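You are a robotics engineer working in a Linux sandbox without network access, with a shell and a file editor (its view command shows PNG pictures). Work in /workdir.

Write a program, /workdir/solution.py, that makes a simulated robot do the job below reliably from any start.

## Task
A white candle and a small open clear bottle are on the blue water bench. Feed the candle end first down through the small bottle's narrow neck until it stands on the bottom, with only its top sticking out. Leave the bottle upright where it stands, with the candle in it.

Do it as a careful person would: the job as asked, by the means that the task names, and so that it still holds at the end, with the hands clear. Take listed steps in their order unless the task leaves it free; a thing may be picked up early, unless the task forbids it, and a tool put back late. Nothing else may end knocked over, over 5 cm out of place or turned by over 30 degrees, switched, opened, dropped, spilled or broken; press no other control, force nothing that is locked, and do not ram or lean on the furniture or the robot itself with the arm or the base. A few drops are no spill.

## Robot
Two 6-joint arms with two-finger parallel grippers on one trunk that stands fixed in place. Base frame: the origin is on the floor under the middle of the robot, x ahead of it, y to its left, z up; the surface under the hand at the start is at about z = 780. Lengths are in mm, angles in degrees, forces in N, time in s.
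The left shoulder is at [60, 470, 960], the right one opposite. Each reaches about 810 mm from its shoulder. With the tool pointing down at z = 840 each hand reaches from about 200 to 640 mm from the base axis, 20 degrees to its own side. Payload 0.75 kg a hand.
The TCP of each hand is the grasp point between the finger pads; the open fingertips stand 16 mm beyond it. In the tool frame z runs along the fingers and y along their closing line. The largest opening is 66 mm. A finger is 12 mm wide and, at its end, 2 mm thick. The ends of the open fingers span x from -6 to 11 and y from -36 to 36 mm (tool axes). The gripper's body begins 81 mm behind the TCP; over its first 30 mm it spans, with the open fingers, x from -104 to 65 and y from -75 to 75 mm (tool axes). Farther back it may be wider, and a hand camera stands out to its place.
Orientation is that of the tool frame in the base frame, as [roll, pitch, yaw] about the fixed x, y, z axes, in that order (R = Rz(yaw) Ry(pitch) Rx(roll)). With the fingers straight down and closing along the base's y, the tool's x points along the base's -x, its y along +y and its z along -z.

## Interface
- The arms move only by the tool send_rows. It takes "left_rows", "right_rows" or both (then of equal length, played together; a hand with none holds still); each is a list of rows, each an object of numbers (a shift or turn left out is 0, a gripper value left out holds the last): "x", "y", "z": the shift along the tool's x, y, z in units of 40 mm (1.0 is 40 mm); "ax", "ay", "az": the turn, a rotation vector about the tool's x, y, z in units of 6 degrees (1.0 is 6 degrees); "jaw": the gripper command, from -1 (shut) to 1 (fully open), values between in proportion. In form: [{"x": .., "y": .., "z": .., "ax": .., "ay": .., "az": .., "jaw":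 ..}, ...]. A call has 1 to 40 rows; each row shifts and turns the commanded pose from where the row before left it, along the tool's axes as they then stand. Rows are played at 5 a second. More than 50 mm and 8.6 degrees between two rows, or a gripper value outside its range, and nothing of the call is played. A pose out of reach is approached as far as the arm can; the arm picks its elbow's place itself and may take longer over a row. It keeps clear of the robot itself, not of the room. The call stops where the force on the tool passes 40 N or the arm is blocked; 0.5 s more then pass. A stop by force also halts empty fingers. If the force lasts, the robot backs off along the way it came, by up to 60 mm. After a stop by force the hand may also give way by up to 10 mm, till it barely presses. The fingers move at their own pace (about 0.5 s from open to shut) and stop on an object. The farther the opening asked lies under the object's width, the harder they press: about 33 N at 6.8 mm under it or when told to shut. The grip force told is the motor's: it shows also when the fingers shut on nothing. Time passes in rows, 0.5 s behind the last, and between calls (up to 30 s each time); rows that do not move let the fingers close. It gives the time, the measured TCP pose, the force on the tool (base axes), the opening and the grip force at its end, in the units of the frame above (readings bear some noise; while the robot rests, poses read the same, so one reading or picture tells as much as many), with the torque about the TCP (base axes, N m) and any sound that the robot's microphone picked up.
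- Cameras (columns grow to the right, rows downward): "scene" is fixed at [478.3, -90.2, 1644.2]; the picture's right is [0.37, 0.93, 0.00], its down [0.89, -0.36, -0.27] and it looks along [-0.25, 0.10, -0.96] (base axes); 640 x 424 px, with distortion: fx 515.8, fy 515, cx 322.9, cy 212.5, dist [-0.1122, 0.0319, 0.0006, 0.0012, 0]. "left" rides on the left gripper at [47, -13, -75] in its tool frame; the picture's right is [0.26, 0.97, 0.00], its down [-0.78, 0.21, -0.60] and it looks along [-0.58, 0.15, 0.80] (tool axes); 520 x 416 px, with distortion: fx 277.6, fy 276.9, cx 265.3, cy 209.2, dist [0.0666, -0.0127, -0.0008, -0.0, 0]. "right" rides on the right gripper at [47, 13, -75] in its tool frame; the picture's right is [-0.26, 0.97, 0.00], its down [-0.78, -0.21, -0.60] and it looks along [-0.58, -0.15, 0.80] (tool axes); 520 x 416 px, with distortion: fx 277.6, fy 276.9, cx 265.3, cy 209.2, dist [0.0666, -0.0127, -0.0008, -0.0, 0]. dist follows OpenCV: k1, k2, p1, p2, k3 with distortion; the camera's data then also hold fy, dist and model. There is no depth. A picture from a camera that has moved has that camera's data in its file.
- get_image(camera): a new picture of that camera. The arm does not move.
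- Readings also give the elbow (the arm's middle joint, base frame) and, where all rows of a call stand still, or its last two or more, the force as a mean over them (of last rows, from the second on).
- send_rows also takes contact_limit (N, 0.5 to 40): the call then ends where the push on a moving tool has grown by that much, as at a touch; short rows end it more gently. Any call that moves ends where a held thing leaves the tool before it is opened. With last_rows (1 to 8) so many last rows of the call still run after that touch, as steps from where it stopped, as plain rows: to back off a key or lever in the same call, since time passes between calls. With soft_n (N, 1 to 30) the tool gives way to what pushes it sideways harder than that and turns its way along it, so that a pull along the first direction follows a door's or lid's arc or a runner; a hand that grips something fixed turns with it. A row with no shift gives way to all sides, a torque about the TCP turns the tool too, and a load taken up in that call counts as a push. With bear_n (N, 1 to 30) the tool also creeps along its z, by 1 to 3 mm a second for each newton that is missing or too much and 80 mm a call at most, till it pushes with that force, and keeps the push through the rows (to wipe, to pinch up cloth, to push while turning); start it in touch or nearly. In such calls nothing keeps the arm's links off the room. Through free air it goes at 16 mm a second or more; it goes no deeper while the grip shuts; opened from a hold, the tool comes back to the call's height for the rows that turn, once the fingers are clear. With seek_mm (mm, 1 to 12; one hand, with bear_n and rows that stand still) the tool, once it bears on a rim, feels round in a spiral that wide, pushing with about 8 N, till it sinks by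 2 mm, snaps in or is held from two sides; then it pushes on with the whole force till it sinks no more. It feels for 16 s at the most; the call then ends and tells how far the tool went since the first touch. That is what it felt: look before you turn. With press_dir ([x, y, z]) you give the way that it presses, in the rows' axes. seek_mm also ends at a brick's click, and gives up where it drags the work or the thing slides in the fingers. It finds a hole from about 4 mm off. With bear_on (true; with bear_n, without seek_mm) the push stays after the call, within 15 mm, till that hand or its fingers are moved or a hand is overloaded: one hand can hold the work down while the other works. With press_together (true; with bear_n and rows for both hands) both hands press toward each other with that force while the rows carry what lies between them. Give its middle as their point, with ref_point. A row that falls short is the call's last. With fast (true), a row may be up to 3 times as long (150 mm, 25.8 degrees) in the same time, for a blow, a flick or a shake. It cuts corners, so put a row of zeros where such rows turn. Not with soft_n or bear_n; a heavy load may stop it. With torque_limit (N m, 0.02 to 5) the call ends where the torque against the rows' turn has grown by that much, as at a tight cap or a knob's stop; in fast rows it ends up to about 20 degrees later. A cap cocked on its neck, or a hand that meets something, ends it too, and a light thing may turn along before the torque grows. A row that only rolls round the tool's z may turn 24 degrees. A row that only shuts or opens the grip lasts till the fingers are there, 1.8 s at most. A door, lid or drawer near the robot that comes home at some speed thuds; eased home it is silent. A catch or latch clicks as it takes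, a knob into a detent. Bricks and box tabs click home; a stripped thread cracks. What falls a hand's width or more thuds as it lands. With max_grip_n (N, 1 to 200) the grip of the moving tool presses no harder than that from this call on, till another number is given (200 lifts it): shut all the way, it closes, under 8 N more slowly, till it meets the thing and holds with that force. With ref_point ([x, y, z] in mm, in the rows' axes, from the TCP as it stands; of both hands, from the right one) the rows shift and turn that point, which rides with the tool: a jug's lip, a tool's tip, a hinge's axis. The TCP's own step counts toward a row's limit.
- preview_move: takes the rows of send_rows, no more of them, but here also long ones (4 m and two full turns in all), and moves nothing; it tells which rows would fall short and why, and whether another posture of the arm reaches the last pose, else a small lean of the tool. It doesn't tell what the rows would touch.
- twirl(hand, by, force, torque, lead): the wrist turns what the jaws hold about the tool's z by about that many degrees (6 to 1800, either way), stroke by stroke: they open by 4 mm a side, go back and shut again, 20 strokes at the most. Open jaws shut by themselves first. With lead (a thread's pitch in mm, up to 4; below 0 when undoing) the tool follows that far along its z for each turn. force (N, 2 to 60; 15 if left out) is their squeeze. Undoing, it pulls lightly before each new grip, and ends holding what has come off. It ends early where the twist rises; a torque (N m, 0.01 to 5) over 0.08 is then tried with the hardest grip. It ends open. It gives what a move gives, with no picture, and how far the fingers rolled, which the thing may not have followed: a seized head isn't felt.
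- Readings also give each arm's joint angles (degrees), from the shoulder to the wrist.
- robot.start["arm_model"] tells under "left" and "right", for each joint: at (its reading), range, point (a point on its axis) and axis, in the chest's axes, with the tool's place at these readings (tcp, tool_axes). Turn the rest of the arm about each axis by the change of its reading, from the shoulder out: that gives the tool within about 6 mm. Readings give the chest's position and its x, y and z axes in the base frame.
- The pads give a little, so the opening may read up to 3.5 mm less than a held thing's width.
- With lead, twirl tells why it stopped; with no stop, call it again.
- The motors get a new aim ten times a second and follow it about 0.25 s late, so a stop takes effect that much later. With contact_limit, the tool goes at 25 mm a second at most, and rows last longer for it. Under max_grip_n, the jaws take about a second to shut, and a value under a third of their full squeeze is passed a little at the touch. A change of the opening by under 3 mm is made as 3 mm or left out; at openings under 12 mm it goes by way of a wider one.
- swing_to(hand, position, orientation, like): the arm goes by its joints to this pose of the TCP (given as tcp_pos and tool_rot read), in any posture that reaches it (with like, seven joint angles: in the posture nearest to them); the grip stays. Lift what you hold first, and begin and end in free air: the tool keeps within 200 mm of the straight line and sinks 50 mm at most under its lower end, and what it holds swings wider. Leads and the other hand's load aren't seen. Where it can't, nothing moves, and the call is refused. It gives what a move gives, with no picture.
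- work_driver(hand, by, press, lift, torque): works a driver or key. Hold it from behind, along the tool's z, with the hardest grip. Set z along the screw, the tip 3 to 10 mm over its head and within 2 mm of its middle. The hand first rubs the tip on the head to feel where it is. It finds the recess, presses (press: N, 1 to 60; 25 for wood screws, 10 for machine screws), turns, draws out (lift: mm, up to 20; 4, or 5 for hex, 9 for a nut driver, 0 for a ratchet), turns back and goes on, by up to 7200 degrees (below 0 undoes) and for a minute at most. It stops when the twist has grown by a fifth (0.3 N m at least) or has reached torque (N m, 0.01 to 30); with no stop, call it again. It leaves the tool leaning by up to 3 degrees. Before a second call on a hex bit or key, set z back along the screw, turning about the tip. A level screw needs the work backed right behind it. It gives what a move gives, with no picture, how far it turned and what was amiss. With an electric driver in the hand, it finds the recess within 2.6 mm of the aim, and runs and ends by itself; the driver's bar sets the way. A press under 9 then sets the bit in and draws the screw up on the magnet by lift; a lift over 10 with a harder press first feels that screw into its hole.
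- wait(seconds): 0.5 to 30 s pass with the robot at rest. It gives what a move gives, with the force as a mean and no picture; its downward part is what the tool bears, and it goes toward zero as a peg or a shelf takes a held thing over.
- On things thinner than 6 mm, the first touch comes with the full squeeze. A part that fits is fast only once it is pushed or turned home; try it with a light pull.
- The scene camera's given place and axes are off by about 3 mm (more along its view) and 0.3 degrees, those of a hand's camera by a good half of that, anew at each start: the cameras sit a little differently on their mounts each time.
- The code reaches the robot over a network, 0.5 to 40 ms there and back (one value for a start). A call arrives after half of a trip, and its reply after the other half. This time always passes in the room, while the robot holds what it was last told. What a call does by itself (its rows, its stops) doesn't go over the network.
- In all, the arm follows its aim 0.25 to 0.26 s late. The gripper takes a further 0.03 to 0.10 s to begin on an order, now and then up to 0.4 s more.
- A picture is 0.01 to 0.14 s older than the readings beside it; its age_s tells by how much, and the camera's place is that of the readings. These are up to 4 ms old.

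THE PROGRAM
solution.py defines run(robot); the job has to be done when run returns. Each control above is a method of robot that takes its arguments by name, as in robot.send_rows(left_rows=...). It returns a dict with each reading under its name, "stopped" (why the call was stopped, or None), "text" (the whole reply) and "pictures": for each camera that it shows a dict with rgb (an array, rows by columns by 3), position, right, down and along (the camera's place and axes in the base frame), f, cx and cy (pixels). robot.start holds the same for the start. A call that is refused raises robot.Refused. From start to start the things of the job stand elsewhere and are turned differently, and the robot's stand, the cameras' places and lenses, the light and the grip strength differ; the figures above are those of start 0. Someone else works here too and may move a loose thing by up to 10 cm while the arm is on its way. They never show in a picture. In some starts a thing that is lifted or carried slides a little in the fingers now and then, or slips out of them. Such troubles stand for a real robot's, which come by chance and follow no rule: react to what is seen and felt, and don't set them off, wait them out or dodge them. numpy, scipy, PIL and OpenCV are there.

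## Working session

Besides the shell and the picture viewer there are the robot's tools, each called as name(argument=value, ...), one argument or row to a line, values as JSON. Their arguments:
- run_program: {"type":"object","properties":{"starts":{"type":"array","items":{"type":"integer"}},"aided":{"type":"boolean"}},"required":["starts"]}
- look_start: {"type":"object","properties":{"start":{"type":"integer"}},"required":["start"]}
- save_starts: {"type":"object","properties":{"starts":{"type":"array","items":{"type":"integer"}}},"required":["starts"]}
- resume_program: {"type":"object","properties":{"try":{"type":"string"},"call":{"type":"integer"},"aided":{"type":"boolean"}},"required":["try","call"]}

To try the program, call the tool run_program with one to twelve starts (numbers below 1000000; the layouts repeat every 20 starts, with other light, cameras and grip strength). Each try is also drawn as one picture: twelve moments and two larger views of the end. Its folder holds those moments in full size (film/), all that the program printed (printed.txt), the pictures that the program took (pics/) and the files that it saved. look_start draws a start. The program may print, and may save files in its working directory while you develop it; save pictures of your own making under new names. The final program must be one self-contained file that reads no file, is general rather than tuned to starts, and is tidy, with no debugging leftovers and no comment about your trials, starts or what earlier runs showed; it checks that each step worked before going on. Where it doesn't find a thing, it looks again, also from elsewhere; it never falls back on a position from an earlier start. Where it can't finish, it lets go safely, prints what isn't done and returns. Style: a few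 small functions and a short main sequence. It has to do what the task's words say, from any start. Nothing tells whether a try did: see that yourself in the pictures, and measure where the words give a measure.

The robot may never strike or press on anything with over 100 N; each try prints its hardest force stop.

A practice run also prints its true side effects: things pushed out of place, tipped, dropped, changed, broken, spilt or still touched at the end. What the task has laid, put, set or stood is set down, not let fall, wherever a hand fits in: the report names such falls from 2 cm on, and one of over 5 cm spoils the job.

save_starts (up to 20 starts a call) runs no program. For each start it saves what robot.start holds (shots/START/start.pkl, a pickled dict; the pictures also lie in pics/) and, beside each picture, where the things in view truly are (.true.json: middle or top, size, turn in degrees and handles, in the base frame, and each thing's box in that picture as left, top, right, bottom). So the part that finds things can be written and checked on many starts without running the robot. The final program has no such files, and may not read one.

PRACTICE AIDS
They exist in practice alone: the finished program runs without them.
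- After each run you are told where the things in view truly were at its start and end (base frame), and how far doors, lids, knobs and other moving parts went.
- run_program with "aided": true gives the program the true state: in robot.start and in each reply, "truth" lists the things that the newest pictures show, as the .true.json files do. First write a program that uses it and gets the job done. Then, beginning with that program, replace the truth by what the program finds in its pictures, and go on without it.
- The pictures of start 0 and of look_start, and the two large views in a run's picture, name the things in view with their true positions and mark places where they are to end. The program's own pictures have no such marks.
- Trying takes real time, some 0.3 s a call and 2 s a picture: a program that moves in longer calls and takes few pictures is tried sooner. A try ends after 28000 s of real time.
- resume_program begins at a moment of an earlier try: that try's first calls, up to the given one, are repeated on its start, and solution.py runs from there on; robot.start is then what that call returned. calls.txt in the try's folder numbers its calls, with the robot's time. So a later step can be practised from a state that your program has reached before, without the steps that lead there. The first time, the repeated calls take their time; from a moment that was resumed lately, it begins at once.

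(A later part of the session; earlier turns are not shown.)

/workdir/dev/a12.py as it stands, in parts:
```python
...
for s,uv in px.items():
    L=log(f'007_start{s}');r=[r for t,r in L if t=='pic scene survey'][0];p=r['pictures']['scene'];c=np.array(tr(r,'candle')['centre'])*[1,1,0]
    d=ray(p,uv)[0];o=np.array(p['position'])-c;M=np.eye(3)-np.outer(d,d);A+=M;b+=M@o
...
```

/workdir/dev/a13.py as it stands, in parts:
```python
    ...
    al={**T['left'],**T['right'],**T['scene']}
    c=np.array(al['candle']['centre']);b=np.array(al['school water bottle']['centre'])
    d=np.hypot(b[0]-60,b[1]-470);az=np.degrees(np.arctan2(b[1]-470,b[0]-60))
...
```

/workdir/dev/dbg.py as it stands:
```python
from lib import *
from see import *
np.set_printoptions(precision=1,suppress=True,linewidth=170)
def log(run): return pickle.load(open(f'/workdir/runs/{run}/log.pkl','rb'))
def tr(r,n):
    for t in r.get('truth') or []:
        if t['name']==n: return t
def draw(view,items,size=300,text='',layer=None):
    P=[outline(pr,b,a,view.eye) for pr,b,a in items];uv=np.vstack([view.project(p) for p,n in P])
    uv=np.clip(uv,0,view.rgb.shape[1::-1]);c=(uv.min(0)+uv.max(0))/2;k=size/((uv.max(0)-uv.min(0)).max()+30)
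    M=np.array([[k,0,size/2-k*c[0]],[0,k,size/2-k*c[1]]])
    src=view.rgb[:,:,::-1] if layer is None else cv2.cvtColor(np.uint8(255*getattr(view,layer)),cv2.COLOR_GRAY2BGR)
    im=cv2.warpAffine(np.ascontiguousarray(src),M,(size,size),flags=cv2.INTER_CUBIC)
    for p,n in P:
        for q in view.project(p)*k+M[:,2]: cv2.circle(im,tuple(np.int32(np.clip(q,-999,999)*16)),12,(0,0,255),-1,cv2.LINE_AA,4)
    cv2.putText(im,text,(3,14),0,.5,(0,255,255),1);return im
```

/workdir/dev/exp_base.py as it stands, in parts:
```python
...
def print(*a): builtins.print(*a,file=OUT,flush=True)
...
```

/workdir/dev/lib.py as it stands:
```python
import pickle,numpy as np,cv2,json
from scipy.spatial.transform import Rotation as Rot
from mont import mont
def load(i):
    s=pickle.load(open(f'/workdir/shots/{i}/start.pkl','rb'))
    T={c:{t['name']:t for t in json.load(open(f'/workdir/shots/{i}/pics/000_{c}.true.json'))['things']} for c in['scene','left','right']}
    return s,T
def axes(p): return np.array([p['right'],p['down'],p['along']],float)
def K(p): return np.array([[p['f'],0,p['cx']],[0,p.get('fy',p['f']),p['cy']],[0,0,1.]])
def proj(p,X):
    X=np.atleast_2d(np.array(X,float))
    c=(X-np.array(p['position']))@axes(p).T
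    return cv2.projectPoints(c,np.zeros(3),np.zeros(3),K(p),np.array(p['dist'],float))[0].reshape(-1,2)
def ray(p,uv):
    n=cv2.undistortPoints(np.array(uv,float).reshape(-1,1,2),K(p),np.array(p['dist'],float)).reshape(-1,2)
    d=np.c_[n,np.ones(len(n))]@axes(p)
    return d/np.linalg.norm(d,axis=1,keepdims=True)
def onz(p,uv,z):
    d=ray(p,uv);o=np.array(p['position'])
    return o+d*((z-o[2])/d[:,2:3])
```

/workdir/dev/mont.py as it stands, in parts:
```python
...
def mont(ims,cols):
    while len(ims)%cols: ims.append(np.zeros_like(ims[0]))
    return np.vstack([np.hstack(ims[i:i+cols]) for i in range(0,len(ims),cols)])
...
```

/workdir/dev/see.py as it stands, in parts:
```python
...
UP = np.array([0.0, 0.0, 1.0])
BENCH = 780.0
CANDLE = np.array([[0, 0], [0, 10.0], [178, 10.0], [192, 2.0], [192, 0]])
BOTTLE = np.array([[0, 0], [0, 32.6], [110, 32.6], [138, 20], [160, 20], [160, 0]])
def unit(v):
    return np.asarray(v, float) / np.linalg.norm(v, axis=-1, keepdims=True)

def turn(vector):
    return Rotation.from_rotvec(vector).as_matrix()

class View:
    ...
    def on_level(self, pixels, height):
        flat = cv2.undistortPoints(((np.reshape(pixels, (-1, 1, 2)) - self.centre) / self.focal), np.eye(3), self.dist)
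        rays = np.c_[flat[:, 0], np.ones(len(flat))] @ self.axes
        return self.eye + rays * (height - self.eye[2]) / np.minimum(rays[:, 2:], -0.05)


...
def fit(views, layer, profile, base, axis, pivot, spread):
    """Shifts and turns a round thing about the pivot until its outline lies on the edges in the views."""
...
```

```bash
cd /workdir/dev; cat > find.py <<'E'
from see import *
def heading(deg):
    return np.array([np.cos(np.radians(deg)), np.sin(np.radians(deg)), 0.0])

def patches(view, layer, height):
    mask = cv2.morphologyEx(np.uint8(getattr(view, layer) > 0.5), cv2.MORPH_OPEN, np.ones((3, 3)))
    for contour in cv2.findContours(mask, cv2.RETR_LIST, cv2.CHAIN_APPROX_NONE)[0]:
        if cv2.contourArea(contour) > 150:
            middle, sides, angle = cv2.minAreaRect(np.float32(view.on_level(contour, height)[:, :2]))
            yield np.r_[middle, height], heading(angle + 90 * (sides[1] > sides[0])), max(sides), min(sides)

def find_candle(view):
    fits = []
    for middle, way, length, breadth in patches(view, "wax", BENCH + 10):
        if 130 < length < 280 and 10 < breadth < 40:
            for axis in (way, -way):
                fits.append(fit([view], "wax", CANDLE, middle - 94 * axis, axis, middle, (8, 3)))
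    return sorted(fits, key=lambda f: -f[3])

def find_bottle(view):
    fits = []
    for middle, _, length, breadth in patches(view, "glass", BENCH + 75):
        if 50 < length < 320 and 45 < breadth < 130:
            fits.append(fit([view], "glass", BOTTLE, middle - 75 * UP, UP, middle, ([10, 10, 5], 3)))
    return sorted(fits, key=lambda f: -f[3])
E
cat > a14.py <<'E'
from dbg import *
from find import *
import time,glob
def rep(name,p,T):
    v=View(p);t=time.process_time();c=find_candle(v);b=find_bottle(v);t=time.process_time()-t
    s=f'{name:14s} {t:.1f}s '
    s+='C '+(' '.join('%.2f'%f[3] for f in c[:4]))
    if c and 'candle' in T: s+=f" err {c[0][0]+100*c[0][1]-T['candle']['centre']} ax {c[0][1].round(2)*100}"
    s+=' | B '+(' '.join('%.2f'%f[3] for f in b[:4]))
    if b and 'school water bottle' in T: s+=f" err {b[0][0]+80*b[0][1]-T['school water bottle']['centre']}"
    print(s)
for i in range(20):
    s,T=load(i);rep(f'shot{i}',s['pictures']['scene'],{**T['left'],**T['right'],**T['scene']})
for s in (1,3,5,6,7,8,9,10,12,13,16,19):
    for t,r in log(f'007_start{s}'):
        if t in('pic scene survey','pic scene lost'): rep(f'{s} {t[10:]}',r['pictures']['scene'],{x['name']:x for x in r['truth']})
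E
python3 a14.py
```

```text
shot0          0.2s C 1.00 0.89 err [ -1.  -12.2  32.1] ax [  -1. -100.   -5.] | B 0.84 err [-5.2 -2.8 -8.2]
shot1          0.1s C  | B 0.88 err [ 2.8 -1.  -2.6]
shot2          0.2s C 0.83 0.83 0.41 0.36 err [-1.5  5.3  9.6] ax [ -0. 100.  -5.] | B 0.74 err [-0.7 -3.3  1.6]
shot3          0.2s C 1.00 0.88 err [ -7.7 -18.7  34.1] ax [   1. -100.   -8.] | B 0.63 0.36 err [-4.3 -4.7  4.6]
shot4          0.2s C 1.00 0.89 0.29 0.17 err [  3.9 -10.9  28.3] ax [  -0. -100.   -7.] | B 0.60 err [2.4 1.2 5.8]
shot5          0.4s C 0.78 0.73 0.32 0.22 err [ -2.8 -43.5  -8.7] ax [  2. -95.  30.] | B 0.74 0.40 0.14 err [-1.5  1.7  0.7]
shot6          0.2s C 0.89 0.87 err [253.5 -64.5 -15.5] ax [-99.  -1.  13.] | B 0.80 0.22 err [ 0.9  5.2 -2.4]
shot7          0.1s C 1.00 0.90 err [  6.4 -10.   22.2] ax [  -2. -100.   -9.] | B 0.85 err [3.1 0.9 0.9]
shot8          0.1s C 1.00 0.89 err [ -0.5 -16.   27.3] ax [   1. -100.   -9.] | B 
shot9          0.2s C 0.74 0.65 err [  0.3 -47.    8.3] ax [   1. -100.   -0.] | B 0.73 err [ 2.  -2.8 -3. ]
shot10         0.1s C 0.85 0.68 err [  4.2 -10.5  40.7] ax [   0. -100.   -2.] | B 0.88 err [ 7.1 -4.7  0.7]
shot11         0.1s C  | B 0.50 err [ 0.2  4.9 -4.2]
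shot12         0.3s C 0.89 0.89 0.33 0.23 err [-2.5 -8.2 27.1] ax [   1. -100.   -4.] | B 0.74 0.37 0.28 err [-2.9  2.2  5. ]
shot13         0.2s C 1.00 0.89 0.57 0.48 err [ -2.8 -10.5  30.3] ax [   1. -100.   -7.] | B 0.81 err [ 2.2  2.8 -1.1]
shot14         0.1s C 0.69 0.57 err [ -1.2 -58.4   7.7] ax [  -1. -100.   -1.] | B 0.83 err [-2.4 -4.4 -8.9]
shot15         0.2s C 1.00 0.89 err [ -1.2 -12.8  32.5] ax [   1. -100.   -9.] | B 0.85 0.25 err [1.8 2.3 1.5]
shot16         0.2s C 1.00 0.86 err [-7.8 -6.2 38.7] ax [  -0. -100.    2.] | B 0.79 0.41 err [-0.6 -0.3  2. ]
shot17         0.4s C 1.00 0.88 0.73 0.71 err [ -1.1 -13.3  36.8] ax [   0. -100.   -5.] | B 0.58 0.30 0.20 err [ 3.1 -2.  -2.7]
shot18         0.2s C 0.76 0.76 0.73 0.73 err [ 288.6 -120.     4.6] ax [-99.  16.   2.] | B 0.86 err [ 6.8 -4.6 -1. ]
shot19         0.1s C 1.00 0.87 err [ 5.7 -9.2 33.5] ax [  -1. -100.   -5.] | B 0.80 err [ 0.9 -0.7 -2.8]
1 survey       0.2s C 1.00 0.89 err [ 2.6 -3.1 40.9] ax [   0. -100.    2.] | B 0.89 err [ 2.9 -0.7 -1.4]
3 survey       0.3s C 1.00 0.90 0.39 0.34 err [ -7.7 -18.7  33.9] ax [   1. -100.   -8.] | B 0.73 0.35 err [-4.8 -4.8  3.6]
5 survey       0.3s C 1.00 0.89 0.22 0.21 err [-0.6 -9.2 29.7] ax [  -1. -100.   -5.] | B 0.74 0.28 err [-1.8  1.6 -1.2]
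5 lost         0.3s C 0.21 0.19 err [240.2 -31.5   0.8] ax [-97. -24.   0.] | B 0.74 0.49 0.40 err [-1.6  1.4 -1.1]
6 survey       0.2s C 1.00 0.92 0.90 0.88 err [ 3.1 -0.9 39.8] ax [  -0. -100.   -9.] | B 0.83 err [ 0.5  4.3 -1.7]
6 lost         0.1s C 0.92 0.89 err [258.5 -73.4 -16.2] ax [-99.  -2.  14.] | B 0.84 err [ 0.5  4.4 -2.6]
7 survey       0.2s C 1.00 0.90 err [  6.8 -10.6  24.7] ax [ -2. -99. -10.] | B 0.85 err [3.  0.9 1.3]
8 survey       0.2s C 1.00 0.89 err [ -0.8 -17.   29.1] ax [  1. -99. -10.] | B 0.87 0.19 err [ 3.2 -1.6 -0.6]
9 survey       0.2s C 1.00 0.89 err [ -1.6 -12.3  35. ] ax [   0. -100.   -5.] | B 0.76 err [ 1.7 -2.5  1. ]
10 survey      0.2s C 1.00 0.85 err [  4.2 -10.5  39.9] ax [  -0. -100.   -2.] | B 0.88 err [ 6.9 -4.8 -1.5]
12 survey      0.3s C 1.00 0.90 0.34 0.33 err [-2.1 -8.5 32.9] ax [   0. -100.   -6.] | B 0.73 0.36 0.25 err [-2.8  2.8  3.3]
13 survey      0.2s C 1.00 0.89 0.57 0.49 err [ -2.8 -10.5  30.4] ax [   1. -100.   -8.] | B 0.82 err [ 2.1  2.9 -0.6]
16 survey      0.3s C 1.00 0.89 0.29 0.24 err [-7.9 -6.1 38.5] ax [  -0. -100.    2.] | B 0.83 0.28 err [-0.5 -0.5  1.1]
19 survey      0.1s C 1.00 0.88 err [ 5.7 -9.5 34.1] ax [  -1. -100.   -5.] | B 0.80 err [ 0.9 -0.8 -3.6]
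19 lost        0.1s C  | B 0.80 err [ 0.9 -0.9 -3.6]
```

```bash
cd /workdir/dev; cat > a15.py <<'E'
from dbg import *
from find import *
import time
def swing(a,b): 
    c=np.cross(a,b);return turn(c*np.arccos(np.clip(a@b,-1,1))/max(np.linalg.norm(c),1e-9))
ims=[]
for s in (3,7,8,9,10,12,13,16):
    L=log(f'007_start{s}');last=None;views={}
    for i,(t,r) in enumerate(L):
        if 'left_tcp_pos' in r:
            if last is not None and np.linalg.norm(np.array(r['left_tcp_pos'])-last['left_tcp_pos'])>2.5: views={}
            last=r
        if t in('pic right A','pic right B','pic right end'):
            v=View(r['pictures']['right']);B=np.array(tr(r,'school water bottle')['centre'])*[1,1,0]+[0,0,780];C=tr(r,'candle')
            hand=np.array(last['right_tcp_pos'])
            base,axis,rot,q=fit([v],'glass',BOTTLE,B,UP,hand,(6,4))
            R=swing(axis,UP);foot=R@(base-hand)+hand
            v.eye=R@(v.eye-base)+B;v.axes=v.axes@R.T;views[t]=v
            P=np.array(last['left_tcp_pos']);Rl=Rot.from_euler('xyz',last['left_tool_rot'],degrees=True).as_matrix()
            g=(P+7*Rl[:,2]-172*Rl[:,0],Rl[:,0],P,(8,5)) if 'end' not in t else (B+[0,0,4],UP,B+[0,0,150],(5,5))
            if 'end' in t: views={t:v}
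            cb,ca,_,cq=fit(list(views.values()),'wax',CANDLE,*g)
            print(s,i,t[10:],'bq %.2f'%q,'foot err',foot-B,'| n',len(views),'cq %.2f'%cq,'base',cb-B,'centre err',cb+100*ca-C['centre'],'lean %.1f'%np.degrees(np.arccos(ca[2])),C['tilt'],'tcp-axis',Rl.T@(cb+172*ca-P))
            if s in(8,9): ims.append(draw(v,[(BOTTLE,B,UP),(CANDLE,cb,ca)],300,f'{s} {i} {cq:.2f}'))
cv2.imwrite('v.png',mont(ims,6))
E
python3 a15.py
```

```text
3 28 A bq 1.00 foot err [  5.2 -10.4  -7.3] | n 1 cq 1.00 base [-13.   -8.2 197.2] centre err [-8.7 -1.1 11.1] lean 2.7 2 tcp-axis [5.  8.5 9.1]
3 30 B bq 1.00 foot err [-0.6 -4.1 -2.5] | n 2 cq 0.87 base [  2.3  -6.4 186.3] centre err [0.9 0.2 0.2] lean 1.6 2 tcp-axis [-6.4  3.2  8.8]
3 33 B bq 0.92 foot err [-0.1 -2.5 -1.7] | n 1 cq 0.88 base [  0.4  -5.8 177.1] centre err [-0.7 -4.2  5.1] lean 0.9 1 tcp-axis [-1.   5.  11.7]
3 35 A bq 0.93 foot err [  6.2 -10.8  -7.7] | n 2 cq 0.85 base [  2.4   2.4 171.1] centre err [ 1.6  0.1 -0.9] lean 0.9 1 tcp-axis [-7.2  3.7  8.9]
3 37 A bq 0.92 foot err [  6.6 -10.7  -7.2] | n 1 cq 0.91 base [  3.9   1.9 148.8] centre err [-5.2 -0.8 15.5] lean 4.4 1 tcp-axis [ 8.8 15.2  9.7]
3 40 A bq 0.93 foot err [  6.2 -11.2  -6.9] | n 1 cq 0.49 base [-10.4  -0.3  73. ] centre err [-5.9 -0.7 11.9] lean 2.1 2 tcp-axis [ 5.3 10.7  9.7]
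3 43 A bq 0.85 foot err [  3.8 -12.5  -8.3] | n 1 cq 0.33 base [-7.7 -0.3 20.1] centre err [-2.4 -0.3 11.1] lean 0.7 1 tcp-axis [ 5.  10.8  8.8]
3 46 B bq 0.88 foot err [-3.1 -3.5 -1.6] | n 2 cq 0.29 base [-7.4 -0.1 16.8] centre err [0.3 0.  8.8] lean 1.1 1 tcp-axis [2.8 6.2 9.1]
3 51 end bq 0.90 foot err [-0.3 -1.6 -1.7] | n 1 cq 0.37 base [-8.4 -2.9 13.7] centre err [-0.5 -1.9  9.6] lean 1.2 0 tcp-axis [-99.9   4.8  59.5]
7 29 A bq 0.89 foot err [ -0.7 -21.4  -5.4] | n 1 cq 1.00 base [-35.9   1.3 190.1] centre err [-11.   -0.5   8.9] lean 9.0 7 tcp-axis [-5.1 10.1  6.3]
7 31 B bq 0.99 foot err [ 8.6 -5.9  0.7] | n 2 cq 0.66 base [-20.3   3.7 178.6] centre err [ 0.2  1.1 -4.2] lean 6.9 6 tcp-axis [-18.2   2.6   6.2]
7 34 B bq 0.91 foot err [ 8.9 -4.3  1.7] | n 1 cq 0.99 base [ -6.3  -5.5 172.1] centre err [ 0.  -2.9  6.2] lean 7.7 7 tcp-axis [-8.9  0.9  6.4]
7 36 A bq 0.91 foot err [ -1.8 -21.5  -6. ] | n 2 cq 0.97 base [ -4.3   3.2 163.6] centre err [-0.  -1.  -1.2] lean 7.1 7 tcp-axis [-15.3   2.2   7.5]
7 38 A bq 0.91 foot err [ -2.3 -21.8  -6.4] | n 1 cq 0.78 base [ 18.2   1.7 135.5] centre err [ 2.  -0.8 12.7] lean 7.4 7 tcp-axis [-2.7 17.9  6.8]
7 41 A bq 0.92 foot err [ -2.4 -21.4  -6.5] | n 1 cq 0.52 base [-20.1   3.6  64.9] centre err [-5.3 -1.1 12. ] lean 7.6 6 tcp-axis [-5.   8.5  4.7]
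7 44 A bq 0.85 foot err [ -5.1 -22.1  -7.2] | n 1 cq 0.32 base [-16.4   4.1  19.2] centre err [-2.9 -0.  13.9] lean 4.7 6 tcp-axis [-2.8 12.   3.8]
7 47 B bq 0.86 foot err [ 9.3 -4.7  2.4] | n 2 cq 0.31 base [-17.4   4.5  15. ] centre err [-0.3  0.4 10.3] lean 7.2 6 tcp-axis [-7.8  5.5  4.2]
7 52 end bq 0.91 foot err [ 9.4 -4.8  1.5] | n 1 cq 0.48 base [-17.2   4.6  15. ] centre err [ 0.4 -1.1 10.1] lean 7.8 7 tcp-axis [-96.2   1.7  49. ]
8 28 A bq 0.99 foot err [6.8 1.6 0.7] | n 1 cq 1.00 base [ -6.7   5.2 214.7] centre err [-19.5  -3.    9.6] lean 2.2 5 tcp-axis [21.5  1.3 -2.3]
8 30 B bq 1.00 foot err [-8.  -4.1  1.3] | n 2 cq 0.83 base [  6.6   8.2 206.3] centre err [-1.1 -0.1 -0.1] lean 4.8 5 tcp-axis [ 12.4 -21.2  -5. ]
8 33 B bq 0.99 foot err [-8.3 -4.9  1.5] | n 1 cq 0.90 base [-19.7 -15.5 193.8] centre err [-0.9 -9.8  5.3] lean 5.9 5 tcp-axis [ 15.4 -21.4   8. ]
8 35 A bq 0.90 foot err [6.7 1.4 1.3] | n 2 cq 0.76 base [-19.1  -8.1 185.5] centre err [-0.   0.1 -2. ] lean 5.5 5 tcp-axis [  8.7 -23.9  -3.7]
8 37 A bq 0.89 foot err [8.2 0.6 1.8] | n 1 cq 1.00 base [-27.3  -8.5 167.6] centre err [-12.2  -1.2   7.2] lean 4.6 5 tcp-axis [ 17.6 -12.1  -3.3]
8 40 A bq 0.90 foot err [7.1 0.1 0.2] | n 1 cq 0.74 base [ 37.4   4.7 119.2] centre err [ -5.2  -2.  -44. ] lean 20.3 12 tcp-axis [-2.1  9.7  0.1]
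8 43 A bq 0.81 foot err [  9.4 -10.1   5.5] | n 1 cq 0.17 base [-26.9  16.4  -7.1] centre err [-30.1   9.2 -47.4] lean 9.4 4 tcp-axis [-3.1  3.1 -4.7]
8 46 B bq 0.81 foot err [ -2.1 -14.2  -1.9] | n 2 cq 0.10 base [  2.3  24.4 -14.3] centre err [ -9.8  13.5 -55.5] lean 12.1 4 tcp-axis [-11.7 -11.5  -6.3]
8 51 end bq 0.91 foot err [-8.1 -5.2  2.1] | n 1 cq 0.38 base [-2.5 -7.6 12. ] centre err [2.3 1.1 7.9] lean 2.7 3 tcp-axis [-48.9 -27.1  37.7]
9 29 A bq 1.00 foot err [ 9.1 -2.9 -7.2] | n 1 cq 1.00 base [-11.4 -11.8 203.4] centre err [-10.9  -1.8   8.1] lean 4.3 4 tcp-axis [8.4 4.  1.3]
9 31 B bq 1.00 foot err [-0.  -0.4 -6.8] | n 2 cq 0.86 base [ -0.4 -10.5 196.1] centre err [-0.1 -0.7  0.8] lean 3.8 4 tcp-axis [ 1.2 -6.1  1.3]
9 33 B bq 0.92 foot err [ 0.2  0.2 -6.2] | n 1 cq 0.86 base [ -4.5 -12.7 184.2] centre err [-0.8 -6.5  5. ] lean 3.3 3 tcp-axis [ 5.  -4.1  7.6]
9 35 A bq 0.93 foot err [ 9.7 -2.8 -7.7] | n 2 cq 0.86 base [ -3.2  -5.7 177.9] centre err [ 1.5  0.4 -1.3] lean 3.3 4 tcp-axis [-0.9 -7.4  1.5]
9 37 A bq 0.91 foot err [ 8.4 -9.  -8.7] | n 1 cq 1.00 base [-16.5  -7.8 168.5] centre err [-7.   4.5  8.4] lean 8.3 5 tcp-axis [ 7.6 -4.1 -6.5]
9 40 A bq 0.92 foot err [ 9.3 -2.7 -6.2] | n 1 cq 0.43 base [ -5.2 -12.6  60.5] centre err [-4.9  0.2 13.1] lean 5.1 6 tcp-axis [10.9  0.6  0.9]
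9 43 A bq 0.96 foot err [ 9.2 -1.1 -2.9] | n 1 cq 0.31 base [  1.7 -12.   23.6] centre err [-5.2 -0.5 12. ] lean 6.1 7 tcp-axis [10.   0.8  1.8]
9 46 B bq 0.88 foot err [ 3.8  2.8 -0.7] | n 2 cq 0.32 base [  1.6 -12.5  20.5] centre err [-2.  -1.  10.8] lean 6.7 7 tcp-axis [ 8.4 -5.3  1.9]
9 51 end bq 0.91 foot err [-0.3  1.5 -5.5] | n 1 cq 0.34 base [ 2.2 -7.  13. ] centre err [0.  3.3 8.7] lean 4.3 5 tcp-axis [-97.3   4.4  57.1]
10 29 A bq 0.99 foot err [  7.  -14.4  -7.1] | n 1 cq 1.00 base [-16.8  -5.  208.3] centre err [-11.7  -2.4  10.1] lean 3.6 2 tcp-axis [16.7  6.6  6.1]
10 31 B bq 0.97 foot err [11.9  3.2 -4. ] | n 2 cq 0.86 base [ -3.4  -3.3 199.7] centre err [-1.  -1.   0.7] lean 2.2 2 tcp-axis [ 6.9 -2.4  6.3]
10 34 B bq 0.96 foot err [12.3  2.7 -4.1] | n 1 cq 0.90 base [ -6.3 -10.  193.6] centre err [-2.7 -8.3  6.6] lean 1.5 2 tcp-axis [13.9  0.5 12.9]
10 36 A bq 0.99 foot err [  5.6 -14.1  -8.3] | n 2 cq 0.86 base [ -3.7  -1.3 188. ] centre err [-0.7 -0.5  1. ] lean 1.3 2 tcp-axis [ 7.9 -2.1  6.4]
10 38 A bq 0.92 foot err [  7.8 -14.7  -8. ] | n 1 cq 0.82 base [ 20.7   4.4 134.7] centre err [ -1.3  -0.2 -17. ] lean 13.4 2 tcp-axis [-12.   16.3   5. ]
10 41 A bq 0.89 foot err [  8.5 -14.4  -7.4] | n 1 cq 0.55 base [-6.1 -0.4 88.4] centre err [-4.8 -1.2 13.4] lean 1.4 2 tcp-axis [20.7  0.3  5.8]
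10 44 A bq 0.91 foot err [  7.7 -13.9  -6.6] | n 1 cq 0.37 base [-1.5  0.3 34. ] centre err [-3.7 -0.2 14. ] lean 0.7 2 tcp-axis [20.2  0.6  5.9]
10 47 B bq 0.90 foot err [11.9  3.8 -1.2] | n 2 cq 0.31 base [-3.1  0.1 30.5] centre err [ 0.7 -0.9 11.4] lean 2.1 2 tcp-axis [18.2 -5.9  6.1]
10 52 end bq 0.91 foot err [12.4  5.3 -3.4] | n 1 cq 0.38 base [-3.4 -3.1 14. ] centre err [-1.  -3.1 10. ] lean 1.1 0 tcp-axis [-97.2   2.5  56.8]
12 45 A bq 0.99 foot err [-1.7  7.9 -4.5] | n 1 cq 1.00 base [ -8.7   1.9 203.7] centre err [-11.9  -1.9  10.6] lean 3.0 3 tcp-axis [10.   3.3  2.3]
12 47 B bq 1.00 foot err [-15.   -0.4   0.5] | n 2 cq 0.83 base [  5.3   5.3 194.5] centre err [ 0.2  1.1 -1.6] lean 2.7 2 tcp-axis [-1.3 -7.5  1.6]
12 49 B bq 0.92 foot err [-14.9  -2.2   0.9] | n 1 cq 0.88 base [ -5.8  -8.2 180.8] centre err [-1.4 -3.3  4.8] lean 1.5 2 tcp-axis [ 3.4 -6.7  4.2]
12 51 A bq 0.91 foot err [ 0.8  8.7 -4.2] | n 2 cq 0.86 base [ -5.2  -1.5 173.9] centre err [-0.1  0.4 -0.2] lean 2.6 2 tcp-axis [-1.2 -7.4  2.7]
12 53 A bq 0.91 foot err [ 0.9  9.1 -3.8] | n 1 cq 0.93 base [-19.6  -4.2 167.4] centre err [-9.6 -3.1 30.1] lean 4.9 3 tcp-axis [28.4 -1.7  4.1]
12 56 A bq 0.93 foot err [ 0.   8.8 -3.9] | n 1 cq 0.56 base [-15.6   0.8  79.2] centre err [-9.7 -2.2 14. ] lean 3.8 3 tcp-axis [11.9 -0.7  3.3]
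12 59 A bq 0.86 foot err [-0.5  8.3 -3.6] | n 1 cq 0.36 base [-7.5  4.8 24.8] centre err [-8.9 -2.4 14.7] lean 2.5 3 tcp-axis [11.8  1.3  3.2]
12 62 B bq 0.88 foot err [-14.8  -0.3   1.7] | n 2 cq 0.32 base [-0.8  6.4 19.4] centre err [-0.8 -0.5 10.3] lean 2.8 3 tcp-axis [ 7.5 -7.8  2.7]
12 67 end bq 0.91 foot err [-14.7   1.    2. ] | n 1 cq 0.38 base [-0.9  0.4 14.2] centre err [-1.5 -5.4 10.2] lean 0.7 1 tcp-axis [-95.7  -1.3  49.3]
13 30 A bq 1.00 foot err [ 0.4  3.3 -9.2] | n 1 cq 1.00 base [ -7.5 -19.1 218.1] centre err [-9.2 -1.4 10.9] lean 3.3 4 tcp-axis [25.   5.9  8.1]
13 32 B bq 1.00 foot err [-14.7  -1.3  -2.4] | n 2 cq 0.91 base [  8.1 -16.7 208.9] centre err [ 1.2 -1.   0.7] lean 3.5 4 tcp-axis [15.5 -0.9  8.4]
13 34 B bq 1.00 foot err [-14.9  -1.5  -2.1] | n 1 cq 0.93 base [  3.8  -7.  194.8] centre err [ 0.7 -1.7  1.5] lean 4.3 4 tcp-axis [16.9 -1.2  8.8]
13 36 A bq 1.00 foot err [ 0.8  3.1 -9.5] | n 2 cq 0.92 base [  4.4  -4.6 193.5] centre err [1.  0.4 0.2] lean 4.3 4 tcp-axis [15.4 -1.5  7.6]
13 38 A bq 0.91 foot err [ 2.9  2.  -8.9] | n 1 cq 0.90 base [ 29.4  -1.3 140.2] centre err [  1.4  -0.9 -22.5] lean 15.7 5 tcp-axis [-7.8 13.8 11.3]
13 41 A bq 0.92 foot err [ 2.9  3.4 -9.5] | n 1 cq 0.41 base [-10.8 -14.7  56.9] centre err [ -9.4  -6.8 -30.8] lean 6.5 7 tcp-axis [-11.7   3.4  13.7]
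13 44 A bq 0.93 foot err [ 1.2  3.4 -9.2] | n 1 cq 0.43 base [ -3.7 -16.   46.4] centre err [-8.2 -1.3 10.5] lean 7.9 8 tcp-axis [30.8 -1.7  7.4]
13 47 B bq 0.92 foot err [-13.7   1.    0.1] | n 2 cq 0.45 base [  9.8 -12.8  45.6] centre err [-1.3  1.3  9.6] lean 8.1 8 tcp-axis [29.5 -3.6  6.8]
13 52 end bq 0.91 foot err [-15.4   1.1  -1.2] | n 1 cq 0.32 base [ 8.3 -5.1 11.8] centre err [-0.1  2.4  7.3] lean 5.8 6 tcp-axis [-99.7   0.9  65.5]
16 45 A bq 1.00 foot err [  4.  -14.8  -8.6] | n 1 cq 1.00 base [  3.6  -9.3 215.8] centre err [-10.2  -1.9   5.7] lean 2.5 2 tcp-axis [21.8  1.8  2.5]
16 47 B bq 0.99 foot err [10.4 -9.8 -4.2] | n 2 cq 0.90 base [ 10.4  -9.  210.9] centre err [-0.3 -1.9  1.9] lean 2.3 2 tcp-axis [ 17.1 -10.8   3.5]
16 49 B bq 0.99 foot err [10.2 -9.9 -4.3] | n 1 cq 0.79 base [ -3.4  -4.2 195.1] centre err [-1.  -7.1  1. ] lean 3.0 2 tcp-axis [16.8 -8.2 14.2]
16 51 A bq 0.99 foot err [  3.7 -14.9  -8.6] | n 2 cq 0.83 base [ -3.3  -4.  194.3] centre err [1.5 0.7 0.3] lean 1.5 2 tcp-axis [ 16.3 -13.4   2. ]
16 53 A bq 0.91 foot err [  3.7 -17.5  -8. ] | n 1 cq 0.87 base [ 21.5  -5.4 139.6] centre err [  1.   -0.3 -23.6] lean 14.5 4 tcp-axis [-9.9  2.8 -2.6]
16 56 A bq 0.91 foot err [  5.8 -16.3  -6. ] | n 1 cq 0.40 base [  1.8 -13.9  49.8] centre err [ -6.6  -3.1 -29.7] lean 5.4 5 tcp-axis [-14.9  -6.5   2.1]
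16 59 A bq 0.89 foot err [  6.  -14.9  -2.8] | n 1 cq 0.28 base [-4.8 -7.4  4.1] centre err [-17.8  -3.7 -25.1] lean 3.6 5 tcp-axis [-10.3   3.2   3.7]
16 62 B bq 0.90 foot err [ 15.1 -11.8   0.2] | n 2 cq 0.39 base [  9.1 -10.   38. ] centre err [-2.  -0.8  9.5] lean 5.8 5 tcp-axis [ 23.7 -13.3  -0.2]
16 67 end bq 0.91 foot err [ 9.8 -9.8 -3.2] | n 1 cq 0.40 base [10.4 -7.1 13.3] centre err [-0.4  0.8  8.7] lean 6.4 7 tcp-axis [-97.8  -9.2  46.5]
```

View /workdir/dev/v.png

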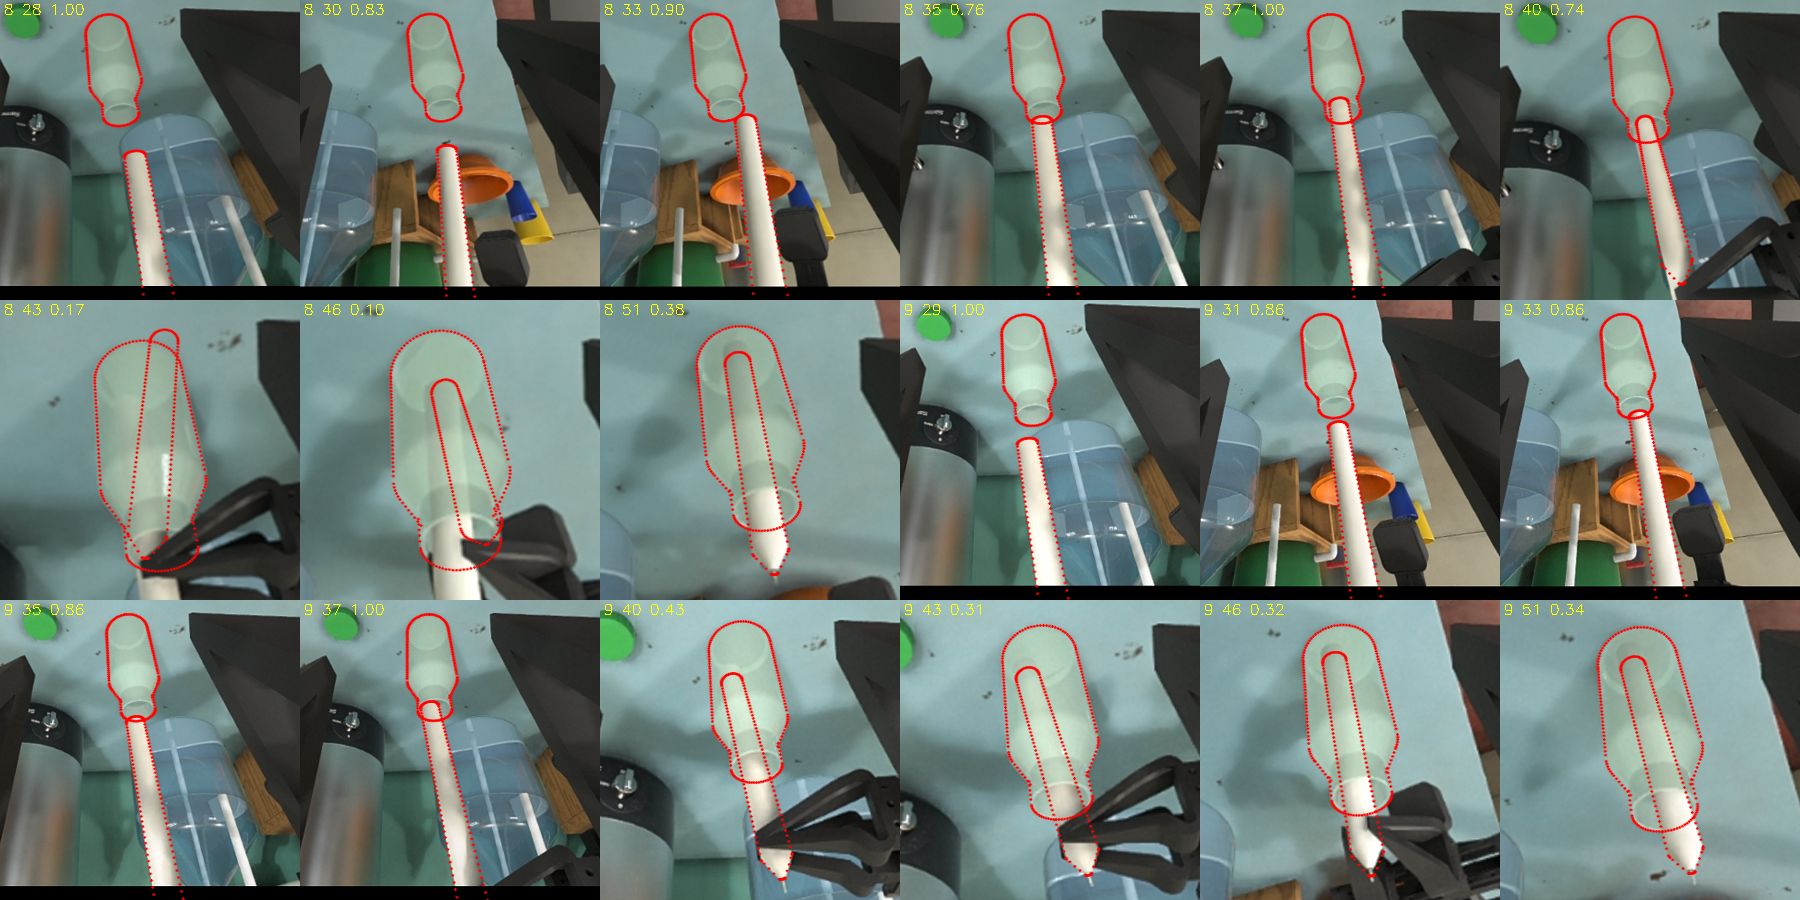

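```bash
cd /workdir/dev; cat > a16.py <<'E'
from dbg import *
from find import *
def swing(a,b): 
    c=np.cross(a,b);return turn(c*np.arccos(np.clip(a@b,-1,1))/max(np.linalg.norm(c),1e-9))
D=[];SC=[];HV=[]
for s in (3,7,9,10,12,13,16):
    L=log(f'007_start{s}');last=None;views={}
    for i,(t,r) in enumerate(L):
        if 'left_tcp_pos' in r:
            if last is not None and np.linalg.norm(np.array(r['left_tcp_pos'])-last['left_tcp_pos'])>2.5: views={}
            last=r
        if t=='pic scene survey': SC.append((View(r['pictures']['scene']),np.array(tr(r,'candle')['centre'])))
        if t=='pic left down' : HV.append((View(r['pictures']['left']),last,np.array(tr(r,'candle')['centre'])))
        if t in('pic right A','pic right B','pic right end'):
            v=View(r['pictures']['right']);B=np.array(tr(r,'school water bottle')['centre'])*[1,1,0]+[0,0,780];C=tr(r,'candle')
            hand=np.array(last['right_tcp_pos'])
            base,axis,rot,q=fit([v],'glass',BOTTLE,B,UP,hand,(6,4))
            R=swing(axis,UP);v.eye=R@(v.eye-base)+B;v.axes=v.axes@R.T;views[t]=v
            c=np.array(C['centre'],float)
            if 'end' in t: views={t:v}
            kind='end' if 'end' in t else 'above' if c[2]>1050 and len(views)==1 else 'in' if c[2]<930 and len(views)==2 else None
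            if kind: D.append((kind,list(views.values()),c))
for r_,cyl,tip in [(10,178,192),(10.5,186,200),(10.6,184,200),(10.75,186,201),(10.5,184,202)]:
    P=np.array([[0,0],[0,r_],[cyl,r_],[tip,2.0],[tip,0]]);res={}
    for kind,views,c in D:
        cb,ca,_,cq=fit(views,'wax',P,c-100*UP,UP,c,(5,4));e=cb+100*ca-c
        res.setdefault(kind,[]).append([e@unit(c-views[0].eye),e[2],cq])
    for v,c in SC:
        cb,ca,_,cq=fit([v],'wax',P,c+[0,100,0],np.array([0,-1.,0]),c,([10,10,20],[.3,.3,3]));e=cb+100*ca-c;res.setdefault('scene',[]).append([0,e[2],cq])
    for v,l,c in HV:
        p=np.array(l['left_tcp_pos']);Rl=Rot.from_euler('xyz',l['left_tool_rot'],degrees=True).as_matrix()
        cb,ca,_,cq=fit([v],'wax',P,c+[0,100,0],np.array([0,-1.,0]),p,(8,4));st=(p-cb)@ca;res.setdefault('down',[]).append([st,(cb+st*ca-p)@Rl[:,2],cq])
    print(r_,cyl,tip)
    for k,x in res.items(): print('   ',k,(np.median(x,0)*[1,1,100]),np.std(x,0)*[1,1,100])
E
python3 a16.py
```

```text
10 178 192
    above [ -8.    5.5 100. ] [3.2 2.7 6.2]
    in [-7.6 10.1 32.1] [0.7 0.8 5.2]
    end [-6.3  8.9 37.5] [1.6 0.9 4.5]
    scene [  0.   44.6 100. ] [0.  2.5 0. ]
    down [163.4   7.6  94. ] [29.1  2.6  6.1]
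10.5 186 200
    above [ -0.3   0.7 100. ] [2.4 2.3 7.5]
    in [-2.2  2.2 31.4] [0.8 0.7 4.8]
    end [ 1.7 -1.2 36.4] [2.  1.1 4.5]
    scene [  0.    8.7 100. ] [0.  3.5 0. ]
    down [170.7  12.   93.3] [29.6  2.7  2.9]
10.6 184 200
    above [  1.2  -0.3 100. ] [2.3 2.3 7.7]
    in [-2.3  2.5 32.1] [0.8 0.8 5.2]
    end [ 2.2 -0.2 38. ] [2.1 1.4 4.7]
    scene [  0.    8.9 100. ] [0.  3.5 0. ]
    down [170.6  12.8  93.6] [29.2  2.8  2.8]
10.75 186 201
    above [  3.3  -1.6 100. ] [2.1 2.2 7.7]
    in [-1.3  1.2 32.4] [0.8 0.7 4.6]
    end [ 4.1 -2.1 35.7] [1.4 0.9 5.2]
    scene [  0.    3.8 100. ] [0.  3.8 0. ]
    down [171.8  14.4  94.3] [28.9  2.9  2.5]
10.5 184 202
    above [ -0.3   0.7 100. ] [2.4 2.3 7.5]
    in [-1.4  0.9 32.1] [0.9 1.  4.6]
    end [ 1.9  0.9 35.2] [1.7 1.1 5.3]
    scene [  0.    2.1 100. ] [0.  4.1 0. ]
    down [172.3  11.5  90.2] [30.4  2.6  3. ]
```

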